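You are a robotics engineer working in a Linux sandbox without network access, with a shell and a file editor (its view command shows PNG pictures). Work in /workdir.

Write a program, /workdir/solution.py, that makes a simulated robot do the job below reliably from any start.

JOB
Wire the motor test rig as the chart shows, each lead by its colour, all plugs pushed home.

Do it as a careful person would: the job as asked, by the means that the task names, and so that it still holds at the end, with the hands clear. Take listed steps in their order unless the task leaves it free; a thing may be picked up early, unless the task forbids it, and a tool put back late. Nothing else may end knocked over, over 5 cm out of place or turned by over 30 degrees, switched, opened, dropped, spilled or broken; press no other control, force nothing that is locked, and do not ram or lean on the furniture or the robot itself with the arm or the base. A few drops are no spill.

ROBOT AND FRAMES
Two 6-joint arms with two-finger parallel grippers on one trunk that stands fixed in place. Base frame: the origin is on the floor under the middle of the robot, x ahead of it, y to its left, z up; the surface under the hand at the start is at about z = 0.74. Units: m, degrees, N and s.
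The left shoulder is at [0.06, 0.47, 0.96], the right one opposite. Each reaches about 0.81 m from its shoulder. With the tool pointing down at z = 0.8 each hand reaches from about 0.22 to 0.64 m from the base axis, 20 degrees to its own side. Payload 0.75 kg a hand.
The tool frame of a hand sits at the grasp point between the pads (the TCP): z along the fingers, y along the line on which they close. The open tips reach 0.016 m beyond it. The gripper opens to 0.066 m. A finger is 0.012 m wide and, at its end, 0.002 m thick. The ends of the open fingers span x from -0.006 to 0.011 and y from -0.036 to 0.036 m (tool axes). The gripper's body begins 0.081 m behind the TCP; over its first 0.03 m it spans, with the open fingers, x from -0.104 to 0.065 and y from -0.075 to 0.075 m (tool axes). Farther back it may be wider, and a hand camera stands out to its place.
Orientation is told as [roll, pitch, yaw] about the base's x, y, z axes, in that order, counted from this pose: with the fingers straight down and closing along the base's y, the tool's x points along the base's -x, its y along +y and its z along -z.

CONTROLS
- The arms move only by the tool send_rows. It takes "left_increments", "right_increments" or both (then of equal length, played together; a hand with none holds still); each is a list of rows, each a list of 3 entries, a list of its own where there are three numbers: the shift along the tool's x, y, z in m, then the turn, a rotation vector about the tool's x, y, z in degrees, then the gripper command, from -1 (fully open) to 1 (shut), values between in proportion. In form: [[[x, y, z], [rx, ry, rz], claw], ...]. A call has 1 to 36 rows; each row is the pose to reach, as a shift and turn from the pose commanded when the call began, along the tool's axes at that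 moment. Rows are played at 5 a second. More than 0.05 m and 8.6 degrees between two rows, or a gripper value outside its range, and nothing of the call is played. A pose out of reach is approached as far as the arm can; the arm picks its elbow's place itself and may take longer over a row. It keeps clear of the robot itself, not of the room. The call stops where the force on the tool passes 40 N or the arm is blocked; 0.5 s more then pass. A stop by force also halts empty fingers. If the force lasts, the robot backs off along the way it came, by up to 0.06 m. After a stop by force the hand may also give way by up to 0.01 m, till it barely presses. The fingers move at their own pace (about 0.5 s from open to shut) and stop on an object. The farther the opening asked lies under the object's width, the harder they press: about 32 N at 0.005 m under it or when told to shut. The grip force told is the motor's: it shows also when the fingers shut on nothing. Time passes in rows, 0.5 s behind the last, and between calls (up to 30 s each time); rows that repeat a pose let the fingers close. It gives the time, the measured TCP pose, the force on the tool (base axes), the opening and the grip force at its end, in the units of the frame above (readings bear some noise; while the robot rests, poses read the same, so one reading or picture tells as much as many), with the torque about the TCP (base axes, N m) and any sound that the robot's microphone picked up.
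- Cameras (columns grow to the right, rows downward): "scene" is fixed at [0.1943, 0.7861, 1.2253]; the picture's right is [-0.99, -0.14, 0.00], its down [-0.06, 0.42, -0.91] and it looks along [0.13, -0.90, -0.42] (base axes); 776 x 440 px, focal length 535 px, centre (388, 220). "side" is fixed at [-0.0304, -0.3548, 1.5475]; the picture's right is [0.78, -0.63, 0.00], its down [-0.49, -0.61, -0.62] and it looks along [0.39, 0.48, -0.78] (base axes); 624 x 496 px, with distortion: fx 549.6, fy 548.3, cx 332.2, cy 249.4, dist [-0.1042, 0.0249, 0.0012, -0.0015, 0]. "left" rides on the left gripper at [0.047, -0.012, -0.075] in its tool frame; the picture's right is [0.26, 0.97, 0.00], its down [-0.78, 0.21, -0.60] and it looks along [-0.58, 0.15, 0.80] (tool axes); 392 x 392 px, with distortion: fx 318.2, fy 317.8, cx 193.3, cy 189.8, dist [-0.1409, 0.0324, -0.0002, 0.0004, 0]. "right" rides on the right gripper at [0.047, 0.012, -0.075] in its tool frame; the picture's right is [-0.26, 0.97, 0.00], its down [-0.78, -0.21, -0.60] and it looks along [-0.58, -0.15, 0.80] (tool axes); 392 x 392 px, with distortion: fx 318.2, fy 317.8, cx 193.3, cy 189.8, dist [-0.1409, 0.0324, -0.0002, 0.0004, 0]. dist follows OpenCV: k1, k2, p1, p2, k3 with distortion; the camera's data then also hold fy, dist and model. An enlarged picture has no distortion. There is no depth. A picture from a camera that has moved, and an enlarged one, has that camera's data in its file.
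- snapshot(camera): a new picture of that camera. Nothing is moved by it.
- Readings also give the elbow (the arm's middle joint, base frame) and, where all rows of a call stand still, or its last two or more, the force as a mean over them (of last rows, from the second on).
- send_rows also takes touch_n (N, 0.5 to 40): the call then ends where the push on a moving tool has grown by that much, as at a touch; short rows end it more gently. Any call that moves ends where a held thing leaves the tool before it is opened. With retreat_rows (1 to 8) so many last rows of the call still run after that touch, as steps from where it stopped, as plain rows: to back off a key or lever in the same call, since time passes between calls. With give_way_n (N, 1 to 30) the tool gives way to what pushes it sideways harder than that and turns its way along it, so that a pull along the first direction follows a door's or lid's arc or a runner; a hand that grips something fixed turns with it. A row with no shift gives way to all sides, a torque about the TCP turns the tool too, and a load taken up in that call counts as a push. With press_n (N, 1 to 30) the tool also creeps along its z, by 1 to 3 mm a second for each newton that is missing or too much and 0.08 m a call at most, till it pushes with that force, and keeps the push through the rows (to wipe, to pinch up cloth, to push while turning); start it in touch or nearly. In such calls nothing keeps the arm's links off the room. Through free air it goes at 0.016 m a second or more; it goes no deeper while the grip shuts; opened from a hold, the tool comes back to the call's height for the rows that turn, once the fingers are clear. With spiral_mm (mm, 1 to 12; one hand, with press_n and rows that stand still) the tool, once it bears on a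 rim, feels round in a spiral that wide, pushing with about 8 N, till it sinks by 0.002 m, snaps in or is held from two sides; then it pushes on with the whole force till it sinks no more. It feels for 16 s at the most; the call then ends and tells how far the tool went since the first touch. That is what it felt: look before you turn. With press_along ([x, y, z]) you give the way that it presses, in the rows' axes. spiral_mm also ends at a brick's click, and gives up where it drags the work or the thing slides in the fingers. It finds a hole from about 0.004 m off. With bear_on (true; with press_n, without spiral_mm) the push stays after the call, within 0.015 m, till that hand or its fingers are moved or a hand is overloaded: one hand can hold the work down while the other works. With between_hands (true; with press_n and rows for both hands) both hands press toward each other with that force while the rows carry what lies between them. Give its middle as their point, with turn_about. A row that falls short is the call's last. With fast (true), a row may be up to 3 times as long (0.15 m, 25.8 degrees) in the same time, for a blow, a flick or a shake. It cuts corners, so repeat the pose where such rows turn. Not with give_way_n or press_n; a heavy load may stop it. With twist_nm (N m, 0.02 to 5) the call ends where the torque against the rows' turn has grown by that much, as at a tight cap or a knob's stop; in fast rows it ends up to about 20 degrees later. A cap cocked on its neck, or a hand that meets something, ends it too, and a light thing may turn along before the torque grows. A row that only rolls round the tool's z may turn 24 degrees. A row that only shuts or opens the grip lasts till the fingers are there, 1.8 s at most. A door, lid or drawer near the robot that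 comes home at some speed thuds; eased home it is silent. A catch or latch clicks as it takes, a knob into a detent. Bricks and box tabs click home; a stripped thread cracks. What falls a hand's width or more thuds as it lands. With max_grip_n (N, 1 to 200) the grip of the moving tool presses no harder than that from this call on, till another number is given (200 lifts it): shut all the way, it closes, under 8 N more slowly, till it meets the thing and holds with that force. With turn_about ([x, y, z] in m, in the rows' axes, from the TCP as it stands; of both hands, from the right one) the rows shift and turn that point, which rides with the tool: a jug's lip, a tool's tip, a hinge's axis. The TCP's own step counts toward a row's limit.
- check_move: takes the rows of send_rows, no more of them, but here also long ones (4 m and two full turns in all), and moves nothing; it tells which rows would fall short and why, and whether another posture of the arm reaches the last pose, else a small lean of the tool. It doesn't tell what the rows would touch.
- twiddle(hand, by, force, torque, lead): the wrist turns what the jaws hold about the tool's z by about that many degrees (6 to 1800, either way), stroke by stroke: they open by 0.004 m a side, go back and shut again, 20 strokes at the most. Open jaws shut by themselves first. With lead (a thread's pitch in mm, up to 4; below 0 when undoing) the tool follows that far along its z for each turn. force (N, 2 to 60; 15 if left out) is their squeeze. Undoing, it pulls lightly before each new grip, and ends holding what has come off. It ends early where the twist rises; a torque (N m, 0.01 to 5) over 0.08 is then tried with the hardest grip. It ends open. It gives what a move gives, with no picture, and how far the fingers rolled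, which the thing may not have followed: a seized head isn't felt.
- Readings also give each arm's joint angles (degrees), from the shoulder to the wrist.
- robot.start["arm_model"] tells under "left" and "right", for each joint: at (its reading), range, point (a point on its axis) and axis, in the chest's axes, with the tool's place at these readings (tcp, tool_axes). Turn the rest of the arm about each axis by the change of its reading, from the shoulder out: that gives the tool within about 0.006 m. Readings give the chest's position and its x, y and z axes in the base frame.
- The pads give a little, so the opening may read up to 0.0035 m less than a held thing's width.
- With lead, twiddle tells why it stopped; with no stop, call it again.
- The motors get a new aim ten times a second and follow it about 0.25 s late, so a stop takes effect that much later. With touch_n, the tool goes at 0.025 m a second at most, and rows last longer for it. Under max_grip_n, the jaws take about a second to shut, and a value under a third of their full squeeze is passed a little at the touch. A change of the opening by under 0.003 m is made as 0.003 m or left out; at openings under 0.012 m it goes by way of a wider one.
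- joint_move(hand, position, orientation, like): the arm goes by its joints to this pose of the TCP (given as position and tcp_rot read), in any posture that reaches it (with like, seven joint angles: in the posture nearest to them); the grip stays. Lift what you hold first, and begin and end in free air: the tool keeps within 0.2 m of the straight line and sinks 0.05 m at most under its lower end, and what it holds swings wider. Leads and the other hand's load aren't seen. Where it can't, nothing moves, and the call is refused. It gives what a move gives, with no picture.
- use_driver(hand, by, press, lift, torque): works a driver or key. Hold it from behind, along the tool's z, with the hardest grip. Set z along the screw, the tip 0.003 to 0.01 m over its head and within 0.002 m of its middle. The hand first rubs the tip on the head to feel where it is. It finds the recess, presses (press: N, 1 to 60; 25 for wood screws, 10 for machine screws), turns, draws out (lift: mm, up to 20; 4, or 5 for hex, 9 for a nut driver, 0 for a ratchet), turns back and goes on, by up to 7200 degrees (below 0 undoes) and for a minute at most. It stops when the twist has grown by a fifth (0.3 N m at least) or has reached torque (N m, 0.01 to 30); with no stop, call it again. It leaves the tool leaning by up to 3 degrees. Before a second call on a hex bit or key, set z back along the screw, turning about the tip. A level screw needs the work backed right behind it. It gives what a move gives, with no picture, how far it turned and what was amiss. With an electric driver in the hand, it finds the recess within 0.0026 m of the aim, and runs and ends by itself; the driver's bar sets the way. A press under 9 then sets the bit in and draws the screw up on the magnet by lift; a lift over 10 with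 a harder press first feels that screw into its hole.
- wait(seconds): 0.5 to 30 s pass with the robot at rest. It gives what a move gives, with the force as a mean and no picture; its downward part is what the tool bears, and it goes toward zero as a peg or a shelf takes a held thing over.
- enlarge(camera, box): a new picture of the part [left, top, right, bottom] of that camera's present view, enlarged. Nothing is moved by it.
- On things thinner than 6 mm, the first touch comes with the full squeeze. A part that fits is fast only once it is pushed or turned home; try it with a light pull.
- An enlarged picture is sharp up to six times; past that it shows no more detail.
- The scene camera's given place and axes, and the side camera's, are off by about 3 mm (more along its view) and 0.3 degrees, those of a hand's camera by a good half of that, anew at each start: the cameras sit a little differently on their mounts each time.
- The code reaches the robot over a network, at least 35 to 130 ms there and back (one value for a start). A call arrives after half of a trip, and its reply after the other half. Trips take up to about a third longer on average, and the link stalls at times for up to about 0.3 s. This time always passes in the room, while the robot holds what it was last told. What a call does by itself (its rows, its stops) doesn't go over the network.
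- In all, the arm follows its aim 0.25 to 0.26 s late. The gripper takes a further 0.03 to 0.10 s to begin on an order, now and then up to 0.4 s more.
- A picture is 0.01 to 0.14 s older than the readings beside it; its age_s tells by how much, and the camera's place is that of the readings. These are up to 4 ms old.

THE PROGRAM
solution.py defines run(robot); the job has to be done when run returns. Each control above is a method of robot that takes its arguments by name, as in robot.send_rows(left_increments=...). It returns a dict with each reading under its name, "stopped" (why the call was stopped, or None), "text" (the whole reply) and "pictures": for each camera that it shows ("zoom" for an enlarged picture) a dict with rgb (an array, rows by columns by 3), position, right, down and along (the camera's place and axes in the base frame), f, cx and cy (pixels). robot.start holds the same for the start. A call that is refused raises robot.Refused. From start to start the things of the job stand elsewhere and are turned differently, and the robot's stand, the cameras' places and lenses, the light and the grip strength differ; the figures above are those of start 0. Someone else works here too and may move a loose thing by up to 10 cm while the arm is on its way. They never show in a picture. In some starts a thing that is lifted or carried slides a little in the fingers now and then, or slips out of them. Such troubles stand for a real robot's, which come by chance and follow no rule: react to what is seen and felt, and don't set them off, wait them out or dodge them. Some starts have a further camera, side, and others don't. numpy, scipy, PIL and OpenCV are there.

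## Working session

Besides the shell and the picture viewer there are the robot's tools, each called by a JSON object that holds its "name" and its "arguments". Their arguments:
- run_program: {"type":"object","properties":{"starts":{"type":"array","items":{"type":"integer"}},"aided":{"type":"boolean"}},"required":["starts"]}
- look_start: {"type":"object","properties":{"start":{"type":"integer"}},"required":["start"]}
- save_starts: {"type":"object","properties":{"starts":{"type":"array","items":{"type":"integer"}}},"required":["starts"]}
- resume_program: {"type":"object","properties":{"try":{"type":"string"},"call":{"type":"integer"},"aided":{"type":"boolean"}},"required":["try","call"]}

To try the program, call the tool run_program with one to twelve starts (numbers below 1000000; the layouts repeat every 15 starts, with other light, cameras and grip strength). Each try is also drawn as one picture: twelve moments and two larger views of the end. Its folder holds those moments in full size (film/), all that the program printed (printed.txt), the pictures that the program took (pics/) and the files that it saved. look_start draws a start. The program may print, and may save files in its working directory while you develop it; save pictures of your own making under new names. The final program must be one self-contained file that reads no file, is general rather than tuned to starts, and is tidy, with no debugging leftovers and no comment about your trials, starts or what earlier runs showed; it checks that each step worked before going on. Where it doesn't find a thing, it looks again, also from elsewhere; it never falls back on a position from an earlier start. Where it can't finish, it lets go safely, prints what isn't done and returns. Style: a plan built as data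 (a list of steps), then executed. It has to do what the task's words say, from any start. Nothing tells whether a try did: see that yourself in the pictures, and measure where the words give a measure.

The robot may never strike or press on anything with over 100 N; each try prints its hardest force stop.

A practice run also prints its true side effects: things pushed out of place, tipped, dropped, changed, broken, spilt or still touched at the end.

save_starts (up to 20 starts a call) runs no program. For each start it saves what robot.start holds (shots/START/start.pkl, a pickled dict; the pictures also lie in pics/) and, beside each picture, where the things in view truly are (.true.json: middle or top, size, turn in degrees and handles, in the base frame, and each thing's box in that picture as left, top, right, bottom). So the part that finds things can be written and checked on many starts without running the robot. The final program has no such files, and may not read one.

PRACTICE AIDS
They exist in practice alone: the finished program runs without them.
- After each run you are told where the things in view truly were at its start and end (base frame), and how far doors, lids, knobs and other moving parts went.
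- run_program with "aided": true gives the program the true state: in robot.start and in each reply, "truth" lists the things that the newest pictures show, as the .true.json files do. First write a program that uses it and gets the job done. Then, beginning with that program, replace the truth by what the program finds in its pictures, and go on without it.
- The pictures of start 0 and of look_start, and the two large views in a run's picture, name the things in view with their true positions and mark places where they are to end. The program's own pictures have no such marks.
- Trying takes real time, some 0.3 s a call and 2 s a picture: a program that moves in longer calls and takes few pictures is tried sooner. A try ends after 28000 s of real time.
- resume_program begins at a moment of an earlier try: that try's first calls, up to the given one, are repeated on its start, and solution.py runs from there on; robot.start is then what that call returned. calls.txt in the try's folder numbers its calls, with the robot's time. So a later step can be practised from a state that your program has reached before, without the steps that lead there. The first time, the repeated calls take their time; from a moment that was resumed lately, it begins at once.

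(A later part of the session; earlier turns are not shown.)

```bash
cd /workdir && ls && wc -l src/*.py && cat build.sh && cat src/a_models.py src/b_vision.py
```

```text
an1.py
an2.py
an3.py
an4.py
an5.py
an6.py
ba.py
ba2.py
base_x.py
brief.sh
build.sh
ease.py
ease2.py
fing.py
fr.py
geo.py
grid.py
kin.py
kin2.py
lagan.py
lay.py
lib.py
mont.py
pics
rows.pkl
runs
shots
solution.py
src
start0
t1.py
t2.py
t3.py
t4.py
t5.py
t6.py
t7.py
topan.py
trow.py
v
vis0.py
  141 src/a_models.py
  209 src/b_vision.py
  142 src/c_arm.py
  106 src/d_bench.py
  128 src/e_topview.py
  220 src/f_hand.py
  273 src/g_job.py
   73 src/z_dev.py
 1292 total
#!/bin/bash
cd /workdir
cat src/[a-y]_*.py > lib.py
cat lib.py $1 src/z_dev.py > solution.py
python3 -c "import ast;ast.parse(open('/workdir/solution.py').read())"
"""Wire the motor test rig: four leads, eight banana plugs, each pushed home in its socket.

The arms' readings are some millimetres and degrees off, so all is measured by fitting the
outlines of boxes, sockets, plugs and fingers to the hand cameras' pictures.
Units are metres and radians unless a name or comment says otherwise; poses are 4 x 4 matrices.
"""
from collections import namedtuple
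from itertools import combinations, permutations

import cv2
import numpy as np
from numpy.linalg import inv, norm
from scipy.spatial import ConvexHull
from scipy.spatial.transform import Rotation

DEG = np.pi / 180

# The rig, left to right. A box's frame lies at the foot of its front, x pointing into the box.
Box = namedtuple("Box", "along_row width rgb")
BOXES = [Box(0.205, 0.11, (150, 152, 145)), Box(0.0, 0.18, (45, 78, 108)), Box(-0.205, 0.11, (45, 110, 68))]
BOX_DEPTH, BOX_HEIGHT, SOCKET_HEIGHT = 0.075, 0.075, 0.034
SOCKETS = {"0 V": (0, 0.022), "+12 V": (0, -0.022),
           "IN +": (1, 0.066), "IN -": (1, 0.024), "OUT A": (1, -0.024), "OUT B": (1, -0.066),
           "M 1": (2, 0.022), "M 2": (2, -0.022)}
CHART = {"black": ("0 V", "IN -"), "red": ("+12 V", "IN +"),
         "yellow": ("OUT A", "M 1"), "blue": ("OUT B", "M 2")}
TABLE_Z, TABLE_RGB = 0.74, (125, 160, 148)

# A plug's frame lies in the middle of its body, x pointing along the pin.
PLUG_HALF, PLUG_NOSE, PLUG_TIP, PLUG_TAIL = 0.006, 0.015, 0.031, -0.025


class Failed(Exception):
    """A step did not work."""


# ---------------------------------------------------------------- poses and shapes

def frame(position=(0, 0, 0), rotation=np.eye(3)):
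    pose = np.eye(4)
    pose[:3, :3], pose[:3, 3] = rotation, position
    return pose


def twist(*six):
    """The pose of a shift and a rotation vector."""
    return frame(six[:3], Rotation.from_rotvec(six[3:]).as_matrix())


def gap(start, end):
    """Shift and rotation vector from one pose to another, in the axes that both are given in."""
    return np.r_[end[:3, 3] - start[:3, 3], Rotation.from_matrix(end[:3, :3] @ start[:3, :3].T).as_rotvec()]


def nudged(pose, step):
    """The pose that lies at this gap from the given one."""
    return frame(pose[:3, 3] + step[:3], Rotation.from_rotvec(step[3:]).as_matrix() @ pose[:3, :3])


def carried(pose, points):
    return points @ pose[:3, :3].T + pose[:3, 3]


def level(x, y, z, yaw=0.0):
    return twist(x, y, z, 0, 0, yaw)


def yaw_of(pose):
    return np.arctan2(pose[1, 0], pose[0, 0])


def leaning(tilt):
    """The tool's pose in a level frame, its fingers tilted from straight down towards that frame's x."""
    return twist(0, 0, 0, 0, np.pi - tilt, 0)


class Shape:
    """A convex solid or flat figure, given by points on it."""

    def __init__(self, points):
        self.points = np.array(points, float)
        self.planes = None
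        if np.ptp(self.points, axis=0).min() > 0:
            self.planes = np.unique(ConvexHull(self.points).equations.round(6), axis=0)

    def distance(self, points):
        """About how far outside this solid the nearest of the points lies."""
        return (points @ self.planes[:, :3].T + self.planes[:, 3]).max(1).min()

    def blocks(self, eye, points, margin):
        """Which of the points this solid, grown by the margin, hides from the eye."""
        height = self.planes[:, :3] @ eye + self.planes[:, 3] - margin
        rate = (points - eye) @ self.planes[:, :3].T
        reach = -height / np.where(np.abs(rate) < 1e-12, 1e-12, rate)
        return np.where(rate < 0, reach, 0).max(1) < np.minimum(np.where(rate >= 0, reach, 1).min(1), 1)


def lattice(low, high, step):
    """Points that fill a block, or a rectangle or line where it has no thickness."""
    sides = [np.linspace(a, b, int(np.ceil(abs(b - a) / step)) + 1) for a, b in zip(low, high)]
    return np.stack(np.meshgrid(*sides), -1).reshape(-1, 3)


def rounded_block(low, high, radius):
    round_, up = np.meshgrid(*[np.linspace(0, np.pi / 2, 5)] * 2)
    octant = np.stack([np.cos(round_) * np.cos(up), np.sin(round_) * np.cos(up), np.sin(up)], -1).reshape(-1, 3)
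    middle, half = np.add(high, low) / 2, np.subtract(high, low) / 2
    return Shape(np.vstack([middle + np.array([i, j, k]) * (half - radius + radius * octant[:21])
                            for i in (-1, 1) for j in (-1, 1) for k in (-1, 1)]))


def turned(profile, sides=16):
    """The figure of revolution about x through these (x, radius) pairs."""
    angles = np.linspace(0, 2 * np.pi, sides, endpoint=False)
    return Shape([(x, r * np.cos(a), r * np.sin(a)) for x, r in profile for a in angles])


BOX_SHAPES = [rounded_block((0, -b.width / 2, 0), (BOX_DEPTH, b.width / 2, BOX_HEIGHT), 0.003) for b in BOXES]
SOCKET_SHAPES = [turned([(0, 0.009)], 48), turned([(0, 0.0023)], 24)]
PLUG_BODY = rounded_block((-PLUG_NOSE, -PLUG_HALF, -PLUG_HALF), (PLUG_NOSE, PLUG_HALF, PLUG_HALF), 0.002)
PLUG_PIN = turned([(PLUG_NOSE, 0.002)] + [(PLUG_TIP - 0.002 + 0.002 * np.sin(a), 0.002 * np.cos(a))
                                          for a in np.linspace(0, 1.5, 5)])
PLUG_SLEEVE = turned([(-PLUG_NOSE, 0.0041), (PLUG_TAIL, 0.0026)])
PLUG_CORD = turned([(PLUG_TAIL, 0.003), (PLUG_TAIL - 0.02, 0.004)], 8)
PLUG_SHAPES = [PLUG_BODY, PLUG_PIN, PLUG_SLEEVE]

# What a hand must not touch: a box's front, the fittings on its top, a plug.
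BOX_SKINS = [np.vstack([lattice((0, -b.width / 2, 0), (0, b.width / 2, BOX_HEIGHT), 0.006),
                        lattice((0.015, -b.width / 2, 0.075), (BOX_DEPTH, b.width / 2, 0.105), 0.02)]) for b in BOXES]
PLUG_SKIN = np.vstack([lattice((-PLUG_NOSE, -PLUG_HALF, -PLUG_HALF), (PLUG_NOSE, PLUG_HALF, PLUG_HALF), 0.006),
                       PLUG_SLEEVE.points[::4]])

# The finger on the tool's +y side and the slide that carries it, measured from its pad.
FINGER = np.array([(0.0081, 0, 0.017), (-0.0018, 0, 0.017), (0.0081, 0.002, 0.017), (-0.0018, 0.002, 0.017),
                   (0.0209, 0.0066, -0.05), (-0.0259, 0.0066, -0.05), (0.0209, 0.033, -0.05), (-0.0259, 0.033, -0.05)])
SLIDE = np.array([(x, y, z) for x, z in ((0.0305, -0.047), (0.0265, -0.037), (0.0, -0.04), (0.0, -0.062), (0.029, -0.062))
                  for y in (0.0095, 0.04)])
FINGERS = {side: (Shape(FINGER * (1, side, 1)), Shape(SLIDE * (1, side, 1))) for side in (-1, 1)}
FINGER_TIP = np.array([0.003, 0.0, 0.017])
PALM = Shape(np.vstack([lattice((-0.104, -0.075, -0.2), (0.065, 0.075, -0.081), 1),
                        lattice((0.03, -0.03, -0.068), (0.065, 0.03, -0.068), 1)]))


# ---------------------------------------------------------------- fitting shapes to pictures

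class View:
    """A picture with its camera."""

    def __init__(self, picture):
        self.rgb = picture["rgb"]
        self.focal = np.array([picture["f"], picture.get("fy", picture["f"])])
        self.centre = np.array([picture["cx"], picture["cy"]])
        self.lens = picture.get("dist", np.zeros(5))
        axes = np.column_stack([picture["right"], picture["down"], picture["along"]])
        self.told = frame(picture["position"], Rotation.from_matrix(axes).as_matrix())
        self.tones = cv2.GaussianBlur(np.sqrt(self.rgb.astype(np.float32) / 255), (0, 0), 0.8)

    def project(self, points):
        """Pixels of points that are given in the camera's frame."""
        x, y = np.moveaxis(points[..., :2] / np.maximum(points[..., 2:], 1e-3), -1, 0)
        k1, k2, p1, p2 = self.lens[:4]
        r2 = np.minimum(x * x + y * y, 1.5)
        gain = 1 + k1 * r2 + k2 * r2 * r2
        return self.centre + self.focal * np.stack([x * gain + 2 * p1 * x * y + p2 * (r2 + 2 * x * x),
                                                    y * gain + 2 * p2 * x * y + p1 * (r2 + 2 * y * y)], -1)

    def shows(self, pixels, border=2):
        return ((pixels > border) & (pixels < np.array(self.rgb.shape[1::-1]) - 1 - border)).all(-1)

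    def sample(self, pixels, image=None):
        return cv2.remap(self.tones if image is None else image, np.clip(pixels, -9, 9999).astype(np.float32),
                         None, cv2.INTER_LINEAR, borderMode=cv2.BORDER_REPLICATE)

    def outline(self, shape, pose, spacing=4):
        """Points along a shape's outline, in its own frame, and the outline's normals in the picture."""
        seen = carried(pose, shape.points)
        if seen[:, 2].min() < 0.005:
            return np.zeros((0, 3)), np.zeros((0, 2))
        flat = (seen[:, :2] / seen[:, 2:] * self.focal).astype(np.float32)
        first = cv2.convexHull(flat, returnPoints=False)[:, 0]
        second = np.roll(first, -1)
        sides = flat[second] - flat[first]
        lengths = norm(sides, axis=1) + 1e-9
        marks = np.r_[0, np.cumsum(lengths)]
        places = np.linspace(0, marks[-1], int(np.clip(marks[-1] / spacing, 12, 500)), endpoint=False)
        k = np.searchsorted(marks, places, side="right") - 1
        share = (places - marks[k]) / lengths[k]
        share = (share * seen[first[k], 2] / (share * seen[first[k], 2] + (1 - share) * seen[second[k], 2]))[:, None]
        points = shape.points[first[k]] * (1 - share) + shape.points[second[k]] * share
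        return points, sides[k, ::-1] * (1, -1) / lengths[k, None]

    def nearest_edges(self, pixels, normals, span):
        """How far along each normal the likeliest edge lies, and how strong it is."""
        steps = np.arange(-span - 1, span + 1.01, 0.5)
        lines = pixels[:, None] + normals[:, None] * steps[:, None]
        across = (normals[:, ::-1] * (1.2, -1.2))[:, None]
        profile = (self.sample(lines - across) + self.sample(lines) + self.sample(lines + across)) / 3
        slope = norm(profile[:, 2:] - profile[:, :-2], axis=-1)
        before, at, after, steps = slope[:, :-2], slope[:, 1:-1], slope[:, 2:], steps[2:-2]
        merit = np.where((at >= before) & (at >= after), at * np.exp(-(steps / span) ** 2), 0)
        best = np.arange(len(merit)), merit.argmax(1)
        bend = np.minimum(before[best] - 2 * at[best] + after[best], -1e-6)
        return (steps[best[1]] + np.clip(0.25 * (before[best] - after[best]) / bend, -0.5, 0.5),
                np.where(merit[best] > 0, at[best], 0))

    def best_shift(self, pixels, normals, radius):
        """The shift in the picture that lays the most outline on edges running its way."""
        dx, dy = cv2.Sobel(self.tones, -1, 1, 0), cv2.Sobel(self.tones, -1, 0, 1)
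        maps = []
        for angle in np.arange(8) * np.pi / 8:
            along = norm(dx * np.cos(angle) + dy * np.sin(angle), axis=-1)
            athwart = norm(dy * np.cos(angle) - dx * np.sin(angle), axis=-1)
            strength = np.clip(along - 0.7 * athwart, 0, 0.15).astype(np.float32)
            maps.append(np.pad(cv2.GaussianBlur(strength, (0, 0), 1.5 + radius / 25), radius))
        size = 2 * radius + 1
        votes = np.zeros((size, size), np.float32)
        kinds = np.round(np.arctan2(normals[:, 1], normals[:, 0]) / np.pi * 8).astype(int) % 8
        for (u, v), kind in zip(np.round(pixels).astype(int), kinds):
            votes += maps[kind][v:v + size, u:u + size]
        away = np.linspace(-1, 1, size) ** 2
        votes *= 1 - 0.15 * (away + away[:, None])
        return np.array(np.unravel_index(votes.argmax(), votes.shape)[::-1]) - radius


def hidden(points, solids, margin):
    """Which points lie behind any of the (shape, pose) solids, all in the camera's frame."""
    result = np.zeros(len(points), bool)
    for shape, pose in solids:
        back = inv(pose)
        result |= shape.blocks(back[:3, 3], carried(back, points), margin)
    return result


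Fit = namedtuple("Fit", "state covariance support counts")


def fit(view, shapes, poses_of, mean, covariance, screens=(), guess=None):
    """Update a Gaussian belief so that the shapes, at poses_of(state) in the camera's frame, meet the edges seen.

    The screens are (shape, pose) solids that may be in the way. For each shape the result also tells
    how many outline points were in view and how many of them found an edge.
    """
    state, information = mean if guess is None else guess, inv(covariance)
    poses = poses_of(state)
    rates = np.array([[gap(a, b) / 1e-6 for a, b in zip(poses, poses_of(state + 1e-6 * unit))]
                      for unit in np.eye(len(state))])
    result = Fit(mean, covariance, np.zeros(len(shapes)), np.zeros(len(shapes)))
    for span in (None, 9, 6, 4, 3, 3):
        poses = poses_of(state)
        outlines = [view.outline(shape, pose) for shape, pose in zip(shapes, poses)]
        owner = np.concatenate([np.full(len(own), k) for k, (own, _) in enumerate(outlines)])
        points = np.vstack([carried(pose, own) for pose, (own, _) in zip(poses, outlines)])
        normals = np.vstack([own for _, own in outlines])
        keep = view.shows(view.project(points), 4)
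        keep[keep] = ~hidden(points[keep], screens, 0.0008)
        for k, shape in enumerate(shapes):
            if shape.planes is not None:
                others = keep & (owner != k)
                keep[others] = ~hidden(points[others], [(shape, poses[k])], -0.0003)
        if keep.sum() < 12:
            return result
        owner, points, normals = owner[keep], points[keep], normals[keep]
        pixels = view.project(points)
        levers = points - np.array(poses)[owner, :3, 3]
        motion = rates[:, owner, :3] + np.cross(rates[:, owner, 3:], levers)
        slopes = ((view.project(points + 1e-6 * motion) - pixels) * normals).sum(-1).T / 1e-6
        if span is None:
            spread = np.sqrt(np.mean(np.sum(slopes @ covariance * slopes, 1)))
            offsets = normals @ view.best_shift(pixels, normals, int(np.clip(3 * spread, 4, 60)))
            found, scale = np.ones(len(pixels), bool), 1e3
        else:
            offsets, strength = view.nearest_edges(pixels, normals, span)
            found, scale = strength > 0.008, span / 3
        noise = np.maximum(2.0, 0.0005 * view.focal[0] / points[:, 2])
        step = np.zeros(len(state))
        for _ in range(4):
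            weighted = slopes.T * (found / (1 + ((offsets - slopes @ step) / scale) ** 2) ** 2 / noise ** 2)
            total = information + weighted @ slopes
            step = np.linalg.solve(total, weighted @ offsets - (information @ (state - mean) if span else 0))
        state = state + step
    good = found & (np.abs(offsets - slopes @ step) < 1.2)
    return Fit(state, inv(total), np.bincount(owner, good, len(shapes)), np.bincount(owner, None, len(shapes)))


def share_found(result, which=slice(None)):
    return result.support[which].sum() / max(result.counts[which].sum(), 1)


def best_fit(view, shapes, poses_of, mean, covariance, screens, tries):
    """Fit from the mean, and then from other guesses until most of the outline is found."""
    guesses = np.random.default_rng(0).multivariate_normal(mean, covariance, tries - 1)
    best = fit(view, shapes, poses_of, mean, covariance, screens)
    for guess in guesses:
        if share_found(best) > 0.8:
            break
        best = max(best, fit(view, shapes, poses_of, mean, covariance, screens, guess=guess), key=share_found)
    return best


# How far a plug may be from where it is expected, along and about its own axes.
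SCANNED = np.array([0.004, 0.002, 0.001, 2 * DEG, 2 * DEG, 5 * DEG])
LYING = np.array([0.004, 0.004, 0.002, 2 * DEG, 2 * DEG, 5 * DEG])
HELD = np.array([0.003, 0.0005, 0.002, 1.5 * DEG, 5 * DEG, 2 * DEG])
SEATED = np.array([0.004, 0.0005, 0.0005, 3 * DEG, 1 * DEG, 1 * DEG])


def fit_plug(view, guess, spread, screens, tries=1, shapes=PLUG_SHAPES):
    """A plug's pose in the camera's frame, near a guess with this spread, and the share of its outline found."""
    result = best_fit(view, shapes, lambda six: [guess @ twist(*six)] * len(shapes), np.zeros(6),
                      np.diag(np.square(spread)), [*screens, (PLUG_CORD, guess)], tries)
    return guess @ twist(*result.state), share_found(result) * (result.counts.sum() > 30)


def tints(rgb):
    """Colour apart from brightness: the logarithms of red and of blue against green."""
    logs = np.log(np.asarray(rgb, np.float32) + 10)
    return logs[..., (0, 2)] - logs[..., 1:2]


def find_row(views):
    """Place (x, y, yaw) of the row of boxes whose colours agree best with the pictures, and that agreement."""
    spots, colours = [], []
    for box in BOXES:
        for y in box.along_row + np.linspace(-0.44, 0.44, 6) * box.width:
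            spots += [(0, y, 0.01), (0, y, 0.05), (0, y, 0.068), (0.008, y, BOX_HEIGHT), (0.067, y, BOX_HEIGHT)]
            spots += [(-0.012, y, 0), (-0.03, y, 0)]
            colours += [box.rgb] * 5 + [TABLE_RGB] * 2
    spots, expected = np.array(spots) + (0, 0, TABLE_Z), tints(colours)
    maps = [tints(cv2.GaussianBlur(view.rgb, (0, 0), 2)) for view in views]

    def agreement(xs, ys, yaw):
        places = np.stack(np.meshgrid(xs, ys, [0.0]), -1).reshape(-1, 1, 3)
        points = carried(level(0, 0, 0, yaw), spots) + places
        total = np.zeros(len(places))
        for view, image in zip(views, maps):
            pixels = view.project(carried(inv(view.told), points))
            used = view.shows(pixels)[..., None]
            count = used.sum(1, keepdims=True) + 1e-6
            seen, model = (used * (a - (used * a).sum(1, keepdims=True) / count)
                           for a in (view.sample(pixels, image), expected))
            total += (seen * model).sum((1, 2)) / np.sqrt(
                ((seen ** 2).sum((1, 2)) + 1) * ((expected - expected.mean(0)) ** 2).sum())
        k = total.argmax()
        return total[k] / len(views), places[k, 0, 0], places[k, 0, 1], yaw

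    _, x, y, yaw = max(agreement(np.arange(0.3, 0.7, 0.012), np.arange(-0.35, 0.35, 0.012), yaw)
                       for yaw in np.arange(-24, 25, 3) * DEG)
    near = np.linspace(-0.018, 0.018, 13)
    score, *place = max(agreement(x + near, y + near, yaw + turn) for turn in np.arange(-4, 4.1, 0.5) * DEG)
    return np.array(place), score
```

```bash
cd /workdir && cat src/c_arm.py src/d_bench.py src/e_topview.py
```

```text
# ---------------------------------------------------------------- the arms

JOINTS = [0, 1, 3, 4, 5, 6]                                   # the third listed joint is rigid
PLAY = np.array([0.28, 0.58, 0.38, 0.2, 0.1, 0.25]) * DEG     # how far friction holds each joint behind its aim
STIFFNESS = np.array([83, 290, 228, 55, 105, 21])             # N m per radian that a joint is held off its aim
WIDEST = 0.066


class Arm:
    """One arm, in terms of its own readings."""

    def __init__(self, robot, name):
        self.robot, self.name = robot, name
        self.side = 1 if name == "left" else -1
        model = robot.start["arm_model"][name]
        self.chest = frame(robot.start["chest position"], np.array(robot.start["chest axes"]).T)
        self.zero, self.limits = (np.radians([model[key][j] for j in JOINTS]) for key in ("at", "range"))
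        self.pivots, self.axes = (np.array([model[key][j] for j in JOINTS]) for key in ("point", "axis"))
        self.axes /= norm(self.axes, axis=1, keepdims=True)
        self.flange = frame(model["tcp"], Rotation.from_matrix(np.array(model["tool_axes"]).T).as_matrix())
        self.lag, self.claw, self.snapped = np.zeros(6), -1.0, False
        self.note(robot.start)
        self.told_mount = inv(self.pose) @ View(robot.start["pictures"][name]).told
        self.mount = self.told_mount

    def note(self, reply):
        turn = Rotation.from_euler("xyz", reply[self.name + "_tcp_rot"], degrees=True).as_matrix()
        self.pose = frame(reply[self.name + "_position"], turn @ leaning(0)[:3, :3])
        self.angles = self.solve(self.pose, np.radians(reply[self.name + "_joint angles"])[JOINTS])
        self.width = reply[self.name + "_width"]
        self.force = np.array(reply[self.name + "_contact_force"])

    def chain(self, angles):
        """The tool's pose and the Jacobian at these joint angles."""
        pose, pivots, axes = self.chest, [], []
        for pivot, axis, turn in zip(self.pivots, self.axes, Rotation.from_rotvec(
                self.axes * (angles - self.zero)[:, None]).as_matrix()):
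            pivots.append(carried(pose, pivot))
            axes.append(pose[:3, :3] @ axis)
            pose = pose @ frame(pivot - turn @ pivot, turn)
        pose = pose @ self.flange
        return pose, np.hstack([np.cross(axes, pose[:3, 3] - pivots), axes]).T

    def solve(self, goal, angles=None):
        """Joint angles for a pose, sought from the given ones or else from the usual posture."""
        if angles is None:
            bearing = np.arctan2(self.side * (self.pivots[0, 1] - goal[1, 3]), goal[0, 3] - self.pivots[0, 0])
            roll = bearing + self.side * yaw_of(goal @ inv(leaning(0)))
            angles = self.solve(goal, np.array([bearing, 0.4, 1.8, -0.4, 0.9, roll]))
            if angles[4] < 0:
                angles[3:] = angles[3] + np.pi, -angles[4], angles[5] + np.pi
            angles = (angles + np.pi) % (2 * np.pi) - np.pi
        for _ in range(30):
            pose, jacobian = self.chain(angles)
            step = np.linalg.solve(jacobian.T @ jacobian + 1e-6 * np.eye(6), jacobian.T @ gap(pose, goal))
            angles = angles + step * min(1, 0.4 / (np.abs(step).max() + 1e-9))
            if np.abs(step).max() < 1e-4:
                break
        return angles

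    def ease(self, goal):
        """How far the arm is, at this pose, from its limits and from a straight elbow or wrist; below 0: too near."""
        angles = self.solve(goal)
        if norm(gap(self.chain(angles)[0], goal)) > 1e-3:
            return -1.0
        room = np.minimum(angles - self.limits[:, 0], self.limits[:, 1] - angles).min()
        return min(room - 8 * DEG, angles[2] - 35 * DEG, angles[4] - 8 * DEG)

    def send(self, rows):
        reply = self.robot.send_rows(**{self.name + "_increments": rows})
        self.note(reply)
        self.snapped |= "snap" in str(reply.get("heard"))
        return reply

    def follow(self, goals, stride=0.025, push=None):
        """Pass through the poses along straight lines, aiming past the last by what friction holds back.

        With push, a force and a torque at the tool, the aim is such that the arm exerts it at the last pose.
        Tells whether the move ran to its end.
        """
        end = self.solve(goals[-1], self.angles if norm(gap(self.pose, goals[-1])) < 0.3 else None)
        jacobian = self.chain(end)[1]
        heading = np.linalg.lstsq(jacobian, gap(goals[-2] if len(goals) > 1 else self.pose, goals[-1]), rcond=1e-3)[0]
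        firmness = np.clip(np.abs(heading) / (0.12 * DEG) - 0.4, 0, 1)
        lag = (1 - firmness) * np.clip(self.lag, -PLAY, PLAY) + firmness * np.sign(heading) * PLAY
        if push is not None:
            lag = 0.8 * PLAY * np.tanh(np.linalg.lstsq(jacobian, np.r_[push[:3], 0, 0, 0], rcond=1e-3)[0]
                                       / (0.4 * norm(push[:3]))) + jacobian.T @ push / STIFFNESS
        aims = [self.chain(self.angles + self.lag)[0], *goals[:-1], self.chain(end + lag)[0]]
        path = []
        for start, goal in zip(aims, aims[1:]):
            leg = gap(start, goal)
            count = int(np.ceil(max(norm(leg[:3]) / stride, norm(leg[3:]) / (5 * DEG), 1)))
            path += [nudged(start, leg * k / count) for k in range(1, count + 1)]
        path += path[-1:] * int(np.clip(1 + abs(heading[3]) / (3 * DEG), 1, 5))      # the wrist is slow to settle
        origin, before = aims[0], self.angles
        while path:
            part, path = path[:36], path[36:]
            steps = [gap(np.eye(4), inv(origin) @ pose) for pose in part]
            if self.send([[s[:3].tolist(), np.degrees(s[3:]).tolist(), self.claw] for s in steps])["stopped"]:
                self.lag = np.zeros(6)
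                return False
            origin = part[-1]
        self.lag = lag + end - self.angles
        if push is None:
            slid = 0.7 * firmness * (np.abs(self.angles - before) > 0.3 * DEG)
            self.lag = slid * lag + (1 - slid) * np.clip(self.lag, -PLAY, PLAY)
        return True

    def set_opening(self, width, at_once=True):
        self.claw = float(np.clip(1 - 2 * width / WIDEST, -1, 1))
        if at_once:
            self.send([[[0, 0, 0], [0, 0, 0], self.claw]] * 3)

    def fingers(self, mount=None):
        """The fingers, then their slides, as (shape, pose) in the camera's frame."""
        eye = inv(self.mount if mount is None else mount)
        return [(FINGERS[side][part], eye @ level(0, side * self.width / 2, 0)) for part in (0, 1) for side in (-1, 1)]

    def look(self, around=None, size=0):
        """A picture by the hand's camera: whole, or enlarged about a point in the camera's frame."""
        if around is None:
            return View(self.robot.snapshot(camera=self.name)["pictures"][self.name])
        whole = View(self.robot.start["pictures"][self.name])
        corner = np.clip(whole.project(around) - size / 2, 0, np.array(whole.rgb.shape[1::-1]) - size)
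        box = [int(v) for v in (*corner, *(corner + size))]
        return View(self.robot.enlarge(camera=self.name, box=box)["pictures"]["zoom"])

    def find_mount(self):
        """Measure where the camera sits on the hand by how it sees the fingers; tells whether that worked."""
        view, best = self.look(), None
        for start in np.array([(0, 0, 0), (0.002, 0, 0.002), (-0.002, 0, -0.002)]):
            result = fit(view, [shape for shape, _ in self.fingers()[:2]],
                         lambda shift: [pose for _, pose in self.fingers(frame(shift) @ self.told_mount)[:2]],
                         np.zeros(3), np.eye(3) * 0.003 ** 2, self.fingers()[2:], guess=start)
            if best is None or share_found(result) > share_found(best):
                best = result
        if share_found(best) > 0.6:
            self.mount = frame(best.state) @ self.told_mount
        return share_found(best) > 0.6


# ---------------------------------------------------------------- where things truly are

class Bench:
    """A joint belief about the boxes' places, the table's height and the errors of both arms' readings.

    The state holds (x, y, yaw) for each box, the table's height, and for each arm six joint offsets
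    and six numbers for the error that these leave, which fades as the arm moves on.
    Poses are given out in the rig's frame, which is that of the middle box.
    """

    DRIFT = np.array([0.0012] * 3 + [0.35 * DEG] * 3)

    def __init__(self, arms, row):
        x, y, yaw = row
        self.state, self.covariance = np.zeros(34), np.zeros((34, 34))
        self.state[:10] = [v for b in BOXES
                           for v in (x - b.along_row * np.sin(yaw), y + b.along_row * np.cos(yaw), yaw)] + [TABLE_Z]
        shared = np.vstack([[[1, 0, -b.along_row], [0, 1, 0], [0, 0, 1]] for b in BOXES]) * (0.015, 0.02, 3 * DEG)
        own = [0.002, 0.002, 0.7 * DEG] * 3 + [0.003] + [*np.array([1, 1, 1, 2.5, 2.5, 2.5]) * DEG, *self.DRIFT] * 2
        self.covariance[:9, :9] = shared @ shared.T
        self.covariance += np.diag(np.square(own))
        self.slots = {arm.name: 10 + 12 * k for k, arm in enumerate(arms)}
        self.last_seen_at = {arm.name: arm.pose for arm in arms}
        self.filled = set()

    @staticmethod
    def placed(index, state):
        """A box's pose in the base frame."""
        return level(*state[3 * index:3 * index + 2], state[9], state[3 * index + 2])

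    @property
    def rig(self):
        return self.placed(1, self.state)

    def box(self, index):
        return inv(self.rig) @ self.placed(index, self.state)

    def socket(self, name):
        index, offset = SOCKETS[name]
        return self.box(index) @ level(0, offset, SOCKET_HEIGHT)

    def seat(self, name):
        """The pose of a plug that is home in a socket."""
        return self.socket(name) @ level(-PLUG_NOSE, 0, 0)

    def seated_solids(self, camera, but=None):
        """The plugs in the sockets, as (shape, pose) in the camera's frame."""
        return [(shape, inv(camera) @ self.seat(name)) for name in self.filled - {but}
                for shape in (PLUG_BODY, PLUG_SLEEVE, PLUG_CORD)]

    def room(self, tool, opening, but=None):
        """How far a hand at this pose stays from the boxes and the plugs in them."""
        points = np.vstack([carried(self.box(index), skin) for index, skin in enumerate(BOX_SKINS)]
                           + [carried(self.seat(name), PLUG_SKIN) for name in self.filled - {but}])
        parts = [(PALM, tool)] + [(shape, tool @ level(0, side * opening / 2, 0))
                                  for side in (-1, 1) for shape in FINGERS[side]]
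        return min(shape.distance(carried(inv(pose), points)) for shape, pose in parts)

    def kept_share(self, arm, pose):
        way = gap(self.last_seen_at[arm.name], pose)
        return 0.98 * np.exp(-norm(way[:3]) / 0.25 - norm(way[3:]) / 1.0)

    def error(self, arm, pose, angles):
        slot = self.slots[arm.name]
        return (arm.chain(angles)[1] @ self.state[slot:slot + 6]
                + self.kept_share(arm, pose) * self.state[slot + 6:slot + 12])

    def tool(self, arm, view=None):
        """Where the arm's tool truly is, or was for a picture just taken."""
        pose = arm.pose if view is None else view.told @ inv(arm.told_mount)
        return inv(self.rig) @ nudged(pose, self.error(arm, pose, arm.angles))

    def reading_for(self, arm, goal):
        """What the arm will read when its tool truly is at the goal."""
        reading = goal = self.rig @ goal
        angles = arm.angles if norm(gap(arm.pose, goal)) < 0.3 else None
        for _ in range(2):
            angles = arm.solve(reading, angles)
            reading = nudged(goal, -self.error(arm, reading, angles))
        return reading

    def sight(self, arm, view, screens=(), tries=1, needed=0.62):
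        """Learn from the boxes and sockets in a hand camera's picture; returns the fit if it was good."""
        slot, pose = self.slots[arm.name], view.told @ inv(arm.told_mount)
        drift, kept = slice(slot + 6, slot + 12), self.kept_share(arm, pose)
        self.state[drift] *= kept
        self.covariance[drift] *= kept
        self.covariance[:, drift] *= kept
        self.covariance[drift, drift] += np.diag(self.DRIFT ** 2 * (1 - kept ** 2))
        self.last_seen_at[arm.name] = pose
        jacobian = arm.chain(arm.angles)[1]
        marks = [(index, level(-0.0002, offset, SOCKET_HEIGHT)) for index, offset in SOCKETS.values()]

        def poses_of(state):
            eye = inv(nudged(pose, jacobian @ state[slot:slot + 6] + state[drift]) @ arm.mount)
            boxes = [eye @ self.placed(index, state) for index in range(len(BOXES))]
            return boxes + [boxes[index] @ mark for index, mark in marks for _ in SOCKET_SHAPES]

        result = best_fit(view, BOX_SHAPES + SOCKET_SHAPES * len(SOCKETS), poses_of, self.state, self.covariance,
                          arm.fingers() + list(screens), tries)
        if share_found(result) < needed or result.support.sum() < 15:
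            return None
        self.state, self.covariance = result.state, result.covariance
        return result


# ---------------------------------------------------------------- the leads on the table

Sighting = namedtuple("Sighting", "view camera solids")
Layer = namedtuple("Layer", "sighting seen like")


def ramp(value, low, high):
    return np.clip((value - low) / (high - low), 0, 1)


def patch(x0, x1, y0, y1):
    return lattice((x0, y0, 0), (x1, y1, 0), 0.002)


def disc(size):
    return cv2.getStructuringElement(cv2.MORPH_ELLIPSE, (size, size))


def likeness(rgb, ground):
    """How much each pixel looks like each lead, from 0 to 1, where the bare table would have the ground's colour."""
    red, blue = np.moveaxis(tints(rgb) - tints(ground), -1, 0)
    chroma, hue = np.hypot(red, blue), np.degrees(np.arctan2(blue, red))
    like = {"red": ramp(chroma, 0.3, 0.5) * ramp(np.abs(hue - 3), 30, 20),
            "yellow": ramp(chroma, 0.18, 0.32) * ramp(np.abs(hue + 70), 40, 30),
            "blue": ramp(chroma, 0.15, 0.3) * ramp(np.abs(hue - 105), 35, 22)}
    darker = np.log((ground[..., 1] + 10.0) / (rgb[..., 1] + 10.0))
    coloured = cv2.dilate(sum(like.values()), np.ones((5, 5)))
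    like["black"] = ramp(darker + np.minimum(red, darker), 0.27, 0.47) * ramp(coloured, 0.7, 0.3)
    return like


class TopView:
    """The table before the boxes as seen from above, pieced together from the hand cameras' pictures."""

    CELL, CORNER = 0.0015, np.array([-0.33, -0.45])

    def __init__(self):
        xs, ys = np.meshgrid(np.arange(self.CORNER[0], 0.04, self.CELL), np.arange(self.CORNER[1], 0.45, self.CELL))
        self.points = np.stack([xs, ys, np.full(xs.shape, PLUG_HALF)], -1)
        self.layers, self.maps = [], {}

    def add(self, sighting):
        """Take in a picture, less what the solids in it hide."""
        view, camera, solids = sighting
        free = np.full(view.rgb.shape[:2], 255, np.uint8)
        for shape, pose in solids:
            outline = view.project(carried(pose, view.outline(shape, pose)[0]))
            if len(outline):
                cv2.fillPoly(free, [np.round(outline).astype(np.int32)], 0)
        points = carried(inv(camera), self.points)
        pixels = view.project(points)
        seen = view.shows(pixels) & (points[..., 2] > 0.01) & (view.sample(pixels, cv2.erode(free, disc(9))) == 255)
        share = seen.astype(np.float32)
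        rgb = view.sample(pixels, cv2.GaussianBlur(view.rgb, (0, 0), 0.7))
        around = cv2.GaussianBlur(np.dstack([rgb, np.ones_like(share)]) * share[..., None], (0, 0), 8)
        rgb = np.where(seen[..., None], rgb, around[..., :3] / (around[..., 3:] + 1e-6)).astype(np.uint8)
        likes = likeness(rgb, cv2.medianBlur(rgb, 33))
        # Closing fills in the tops of plugs where glare has washed their colour out.
        self.layers.append(Layer(sighting, share, {colour: cv2.morphologyEx(like * share, cv2.MORPH_CLOSE, disc(7))
                                                   for colour, like in likes.items()}))
        weight = np.maximum(sum(layer.seen for layer in self.layers), 1)
        self.maps = {colour: sum(layer.like[colour] for layer in self.layers) / weight for colour in CHART}

    def read(self, image, points):
        """A map's values at rows of points."""
        return cv2.remap(image, ((points[..., :2] - self.CORNER) / self.CELL).astype(np.float32), None, cv2.INTER_LINEAR)

    def share(self, colours, pose, *rectangle):
        """How much of a rectangle in the frame of a pose is taken up by leads of these colours."""
        return sum(self.read(self.maps[colour], carried(pose, patch(*rectangle))[None]).mean() for colour in colours)

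    def risk(self, but, points):
        """For each row of points in space, how likely a lead other than the given one runs through any of them.

        A lead can only be where every picture that shows the place has its colour.
        """
        least = {colour: np.full(points.shape[:2], 2.0) for colour in CHART if colour != but}
        for layer in self.layers:
            eye = layer.sighting.camera[:3, 3]
            below = eye + (points - eye) * (eye[2] - PLUG_HALF) / (eye[2] - points[..., 2:])
            seen = self.read(layer.seen, below) > 0.9
            for colour, values in least.items():
                values[seen] = np.minimum(values, self.read(cv2.dilate(layer.like[colour], disc(5)), below))[seen]
        worst = np.max(list(least.values()), 0)
        return np.sort(np.where(worst > 1, 0.3, worst), 1)[:, -4:].mean(1)

    def blobs(self, colour, count):
        """Poses and scores of the patches of a colour that are most like a lying plug, at most so many."""
        image = self.maps[colour]
        thick = cv2.GaussianBlur(image, (0, 0), 0.003 / self.CELL)
        spots = self.points[thick > max(0.4, np.sort(thick, None)[-3000])]
        if not len(spots):
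            return []
        headings, scores = np.arange(-180, 180, 4) * DEG, []
        for heading in headings:
            def cover(*rectangle):
                return self.read(image, spots[:, None] + carried(level(0, 0, 0, heading), patch(*rectangle))).mean(1)

            corners = [cover(0, end * 0.013, side * 0.003, side * 0.005) for end in (-1, 1) for side in (-1, 1)]
            bare = (cover(-0.014, 0.014, 0.011, 0.013) + cover(-0.014, 0.014, -0.013, -0.011)
                    + cover(-0.032, -0.02, 0.006, 0.008) + cover(-0.032, -0.02, -0.008, -0.006)
                    + 2 * cover(0.019, 0.027, -0.005, 0.005))
            scores.append(0.6 * np.mean(corners, 0) + 0.4 * np.min(corners, 0)
                          + 0.3 * cover(-0.036, -0.016, -0.001, 0.001) - 0.2 * bare)
        scores, found = np.array(scores), []
        while len(found) < count and scores.max() > 0.35:
            turn, spot = np.unravel_index(scores.argmax(), scores.shape)
            found.append((level(*spots[spot], headings[turn]), scores.max()))
            x, y, _ = carried(inv(found[-1][0]), spots).T
            scores[:, (np.abs(x + 0.005) < 0.03) & (np.abs(y) < 0.009)] = 0
        return found

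    def plugs(self, colour, count):
        """Poses and scores of the likeliest lying plugs of a colour, judged by both their patch and their outline."""
        found = []
        for blob, score in self.blobs(colour, count + 3):
            fits = [(0.0, blob)]
            for (view, camera, solids), seen, _ in self.layers:
                if self.read(seen, carried(blob, PLUG_SKIN)[None]).mean() > 0.7:
                    for guess, handicap in ((blob, 0), (blob @ level(0, 0, 0, np.pi), 0.15)):
                        pose, share = fit_plug(view, inv(camera) @ guess, SCANNED, solids)
                        fits.append((share - handicap, camera @ pose))
            share, pose = max(fits, key=lambda pair: pair[0])
            log("   cand", colour, mm(blob[:2, 3]), "%.0f blob %.2f" % (yaw_of(blob) / DEG, score), np.round([f[0] for f in fits[1:]], 2), truth_gap(pose, colour))  # dev
            found.append((level(*pose[:2, 3], PLUG_HALF, yaw_of(pose)), (min(score, 1.1) + share) / 2))
        return sorted(found, key=lambda pair: -pair[1])[:count]
```

```bash
cd /workdir && cat src/f_hand.py
```

```text
# ---------------------------------------------------------------- handling plugs

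OPENING, HOVER, CARRY_HEIGHT = 0.024, 0.06, 0.06
SKIM = 0.004        # how much higher than for a grip the fingers slide along, to pass over cords on the table
BEHIND = -0.07      # the foremost x at which a lifted plug clears those in the sockets

# How to take a plug, all in its frame: the tool's pose, where the fingers come down if cords
# hang over the plug, and where it is drawn to before it is lifted.
Way = namedtuple("Way", "grip landing leaving", defaults=[(0, 0), (0, 0)])


def grip_pose(tilt, along=-0.003):
    """The tool's pose in the frame of a plug that it holds, with the fingertips just clear of the table."""
    return level(along, 0, 0.002 - PLUG_HALF + 0.005 * abs(np.sin(tilt))) @ leaning(tilt) @ frame(-FINGER_TIP)


def drawn_back(tool, distance):
    return tool @ level(0, 0, -distance)


def raised(pose, height):
    """The pose, lifted to this height if it is lower."""
    return level(0, 0, max(0, height - pose[2, 3])) @ pose


def levelled(pose):
    return level(*pose[:3, 3], yaw_of(pose))


class Hand:
    """An arm that moves in the rig's frame. While it holds a plug, held is that plug's pose in the tool's frame."""

    def __init__(self, arm, bench):
        self.arm, self.bench = arm, bench
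        self.held, self.lifted_from, self.sighted = None, None, False

    @property
    def pose(self):
        return self.bench.tool(self.arm)

    def ease(self, *goals):
        return min(self.arm.ease(self.bench.rig @ goal) for goal in goals)

    def go(self, *goals, stride=0.025, within=0.008):
        """Move the tool through the poses, and on to the last until it is there."""
        for _ in range(3):
            ran = self.arm.follow([self.bench.reading_for(self.arm, goal) for goal in goals], stride)
            if self.held is not None and self.arm.width < 0.006:
                self.held = None
                raise Failed("the plug slipped out of the fingers")
            if not ran:
                raise Failed("the %s arm was stopped" % self.arm.name)
            miss, goals = gap(self.pose, goals[-1]), goals[-1:]
            log("   go", self.arm.name, mm(goals[-1][:3, 3]), "miss", six(miss), np.round(self.arm.angles / DEG), self.arm.force)  # dev
            if norm(miss[:3]) < within and norm(miss[3:]) < 2 * DEG:
                return
            if self.held is not None and norm(miss[:3]) > 0.012 and norm(self.arm.force) > 7:
                raise Failed("the lead is caught")
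        if norm(miss[:3]) > 0.01 or norm(miss[3:]) > 5 * DEG:
            raise Failed("the %s arm does not get there" % self.arm.name)

    def travel(self, goal):
        """Move the empty hand over the leads to a pose."""
        self.go(raised(self.pose, 0.09), raised(goal, 0.09), goal, stride=0.035)

    def move_plug(self, *poses, **options):
        self.go(*[pose @ inv(self.held) for pose in poses], **options)

    def look(self, around=None, size=200, but=None, **options):
        """Take a picture, enlarged about a point if one is given, and learn from the boxes in it."""
        arm, bench = self.arm, self.bench
        view = arm.look(None if around is None else carried(inv(self.pose @ arm.mount), around), size)
        screens = bench.seated_solids(bench.tool(arm, view) @ arm.mount)
        if self.held is not None:
            screens += [(shape, inv(arm.mount) @ self.held) for shape in (*PLUG_SHAPES, PLUG_CORD)]
        self.sighted = bench.sight(arm, view, screens, **options) is not None
        camera = bench.tool(arm, view) @ arm.mount
        boxes = [(shape, inv(camera) @ bench.box(index)) for index, shape in enumerate(BOX_SHAPES)]
        return Sighting(view, camera, arm.fingers() + bench.seated_solids(camera, but) + boxes)

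    def locate(self, plug, colour):
        """Look closely at a lying plug; returns its pose."""
        top = TopView()
        top.add(self.look())
        view, camera, solids = self.look(plug[:3, 3])
        pose, share = fit_plug(view, inv(camera) @ plug, LYING, solids, tries=4)
        tint = top.share([colour], camera @ pose, -0.024, 0.012, -0.004, 0.004)
        log("  lying %.2f tint %.2f" % (share, tint), six(gap(plug, camera @ pose)), "z", mm((camera @ pose)[2, 3]), truth_gap(camera @ pose, colour))  # dev
        if share < 0.5 or tint < 0.2:
            raise Failed("the %s plug is not where it was seen" % colour)
        return levelled(camera @ pose)

    def close_on(self, grip):
        self.arm.set_opening(0)
        log("  width", self.arm.width)  # dev
        if not 0.009 < self.arm.width < 0.0128:
            raise Failed("the fingers closed on %s" % ("nothing" if self.arm.width < 0.01 else "more than the plug"))
        self.held = inv(grip)

    def take(self, plug, way, colour):
        """Pick a plug up from the table."""
        x, y = way.landing
        landing = level(x, y, SKIM if x or y else 0) @ way.grip
        self.arm.set_opening(OPENING, at_once=False)
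        self.travel(drawn_back(plug @ landing, HOVER))
        if not y:
            plug = self.locate(plug, colour)
        self.go(drawn_back(plug @ landing, 0.022), stride=0.008, within=0.003)
        if x or y:
            self.go(plug @ landing, plug @ level(max(x, -0.03), 0, SKIM) @ way.grip, stride=0.008)
            plug = self.locate(plug, colour)
            self.go(plug @ level(-0.012, 0, SKIM) @ way.grip, stride=0.008, within=0.003)
        plug = self.locate(plug, colour)
        self.go(plug @ way.grip, stride=0.008, within=0.003)
        self.close_on(way.grip)
        plug = levelled(self.pose @ self.held)
        x, y = way.leaving
        out = plug @ level(x, y, 0)
        self.lifted_from = level(min(0, BEHIND - out[0, 3]), 0, 0) @ out
        self.move_plug(*[level(0, 0, SKIM) @ pose for pose in (plug, plug @ level(max(x, -0.03), 0, 0), out, self.lifted_from)],
                       raised(self.lifted_from, 0.035), stride=0.012)
        self.check_hold(self.look((self.pose @ self.held)[:3, 3]).view)

    def check_hold(self, view):
        """Measure how the plug sits in the fingers; tells whether that worked."""
        for scale, tries in ((0.5, 1), (1.5, 8)):
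            pose, share = fit_plug(view, inv(self.arm.mount) @ self.held, HELD * scale, self.arm.fingers(), tries)
            if share > 0.8:
                break
        log("  held %.2f" % share, six(gap(np.eye(4), inv(self.held) @ self.arm.mount @ pose)), truth_gap(self.pose @ self.arm.mount @ pose))  # dev
        if share > 0.55:
            self.held = self.arm.mount @ pose
        return share > 0.55

    def carry(self, goal, via_y=None):
        """Bring the plug to a pose, first to the side and then ahead, so that its twin stays behind."""
        start, yaw = levelled(self.pose @ self.held), yaw_of(goal)
        x, y = min(goal[0, 3], BEHIND), goal[1, 3] if via_y is None else via_y
        self.move_plug(raised(start, CARRY_HEIGHT), level(min(start[0, 3], x), y, CARRY_HEIGHT, yaw),
                       level(x, y, CARRY_HEIGHT, yaw), level(x, goal[1, 3], CARRY_HEIGHT, yaw), goal, stride=0.02)

    def before(self, name, distance):
        """The pose of a plug whose pin ends so far before a socket."""
        return self.bench.socket(name) @ level(-PLUG_TIP - distance, 0, 0)

    def tip_error(self, name):
        """Where the pin's tip is and how it is turned, in the frame of a socket."""
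        return gap(np.eye(4), inv(self.bench.socket(name)) @ self.pose @ self.held @ level(PLUG_TIP, 0, 0))

    def line_up(self, name):
        """Bring the pin's tip just before the socket's hole, always from behind; tells whether it is in line."""
        for distance in (0.013, 0.004, None):
            self.look()
            sure = self.check_hold(self.look(carried(self.pose @ self.held, np.array([PLUG_NOSE, 0, 0]))).view)
            log("  tip", six(self.tip_error(name)), sure, self.sighted)  # dev
            tool = self.bench.seat(name) @ inv(self.held)
            if self.bench.room(tool, self.arm.width) < 0.002 or self.ease(tool) < -5 * DEG:
                raise Failed("the plug sits badly in the fingers")
            if distance:
                self.move_plug(self.before(name, distance), stride=0.008)
        return norm(self.tip_error(name)[1:3]) < 0.0025

    def press(self, name, force):
        """Push the held plug straight along the socket's axis."""
        arm, bench = self.arm, self.bench
        goal = bench.reading_for(arm, self.before(name, -self.tip_error(name)[0] - 0.001 * (force > 1)) @ inv(self.held))
        push = (bench.rig @ bench.socket(name))[:3, 0] * force
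        lever = goal[:3, :3] @ carried(self.held, np.array([PLUG_TIP, 0, 0]))
        ran = arm.follow([goal], 0.003, np.r_[push, np.cross(lever, push)])
        log("  press", force, six(self.tip_error(name)), arm.force, arm.width, arm.snapped)  # dev
        return ran

    def push_home(self, name):
        """Push ever harder till the plug snaps in or it is plain that it has missed the hole; tells if it snapped."""
        self.arm.snapped = False
        for force in (3, 6, 10, 14, 18, 22, 25, 28, 31):
            if not self.press(name, force) or self.arm.snapped or (force >= 10 and self.tip_error(name)[0] < 0.004):
                break
        self.press(name, force / 2)
        self.press(name, 0.5)
        return self.arm.snapped

    def insert(self, name):
        """Put the held plug home; the hand starts a little way before the socket."""
        for _ in range(4):
            if self.line_up(name):
                self.move_plug(self.before(name, -0.002), stride=0.004)
                if self.push_home(name):
                    return
            self.move_plug(self.before(name, 0.026), stride=0.006)
        raise Failed("the plug does not go into %s" % name)

    def let_go(self):
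        self.held = None
        self.arm.set_opening(OPENING)
        self.go(drawn_back(self.pose, HOVER), stride=0.015)

    def lay_down(self, spot):
        self.move_plug(raised(spot, 0.025), raised(spot, PLUG_HALF + 0.001), stride=0.01)
        self.let_go()

    def seated(self, name):
        """The pose in which a plug is seen in a socket, or None."""
        self.look()
        seat = self.bench.seat(name)
        view, camera, solids = self.look(seat[:3, 3], 160, but=name)
        pose, share = fit_plug(view, inv(camera) @ seat, SEATED, solids, 5, [PLUG_BODY, PLUG_SLEEVE])
        log("  seated %s %.2f" % (name, share), six(gap(np.eye(4), inv(seat) @ camera @ pose)), self.sighted, truth_gap(seat))  # dev
        return camera @ pose if share > 0.5 else None

    def push_again(self, name, plug):
        """Take hold of a plug that sticks out of a socket below the hand, and push it home."""
        grip = grip_pose(30 * DEG)
        for distance in (0.02, 0.0):
            self.go(drawn_back(levelled(plug) @ grip, distance), stride=0.008, within=0.003)
        self.close_on(grip)
        self.push_home(name)
        self.let_go()
```

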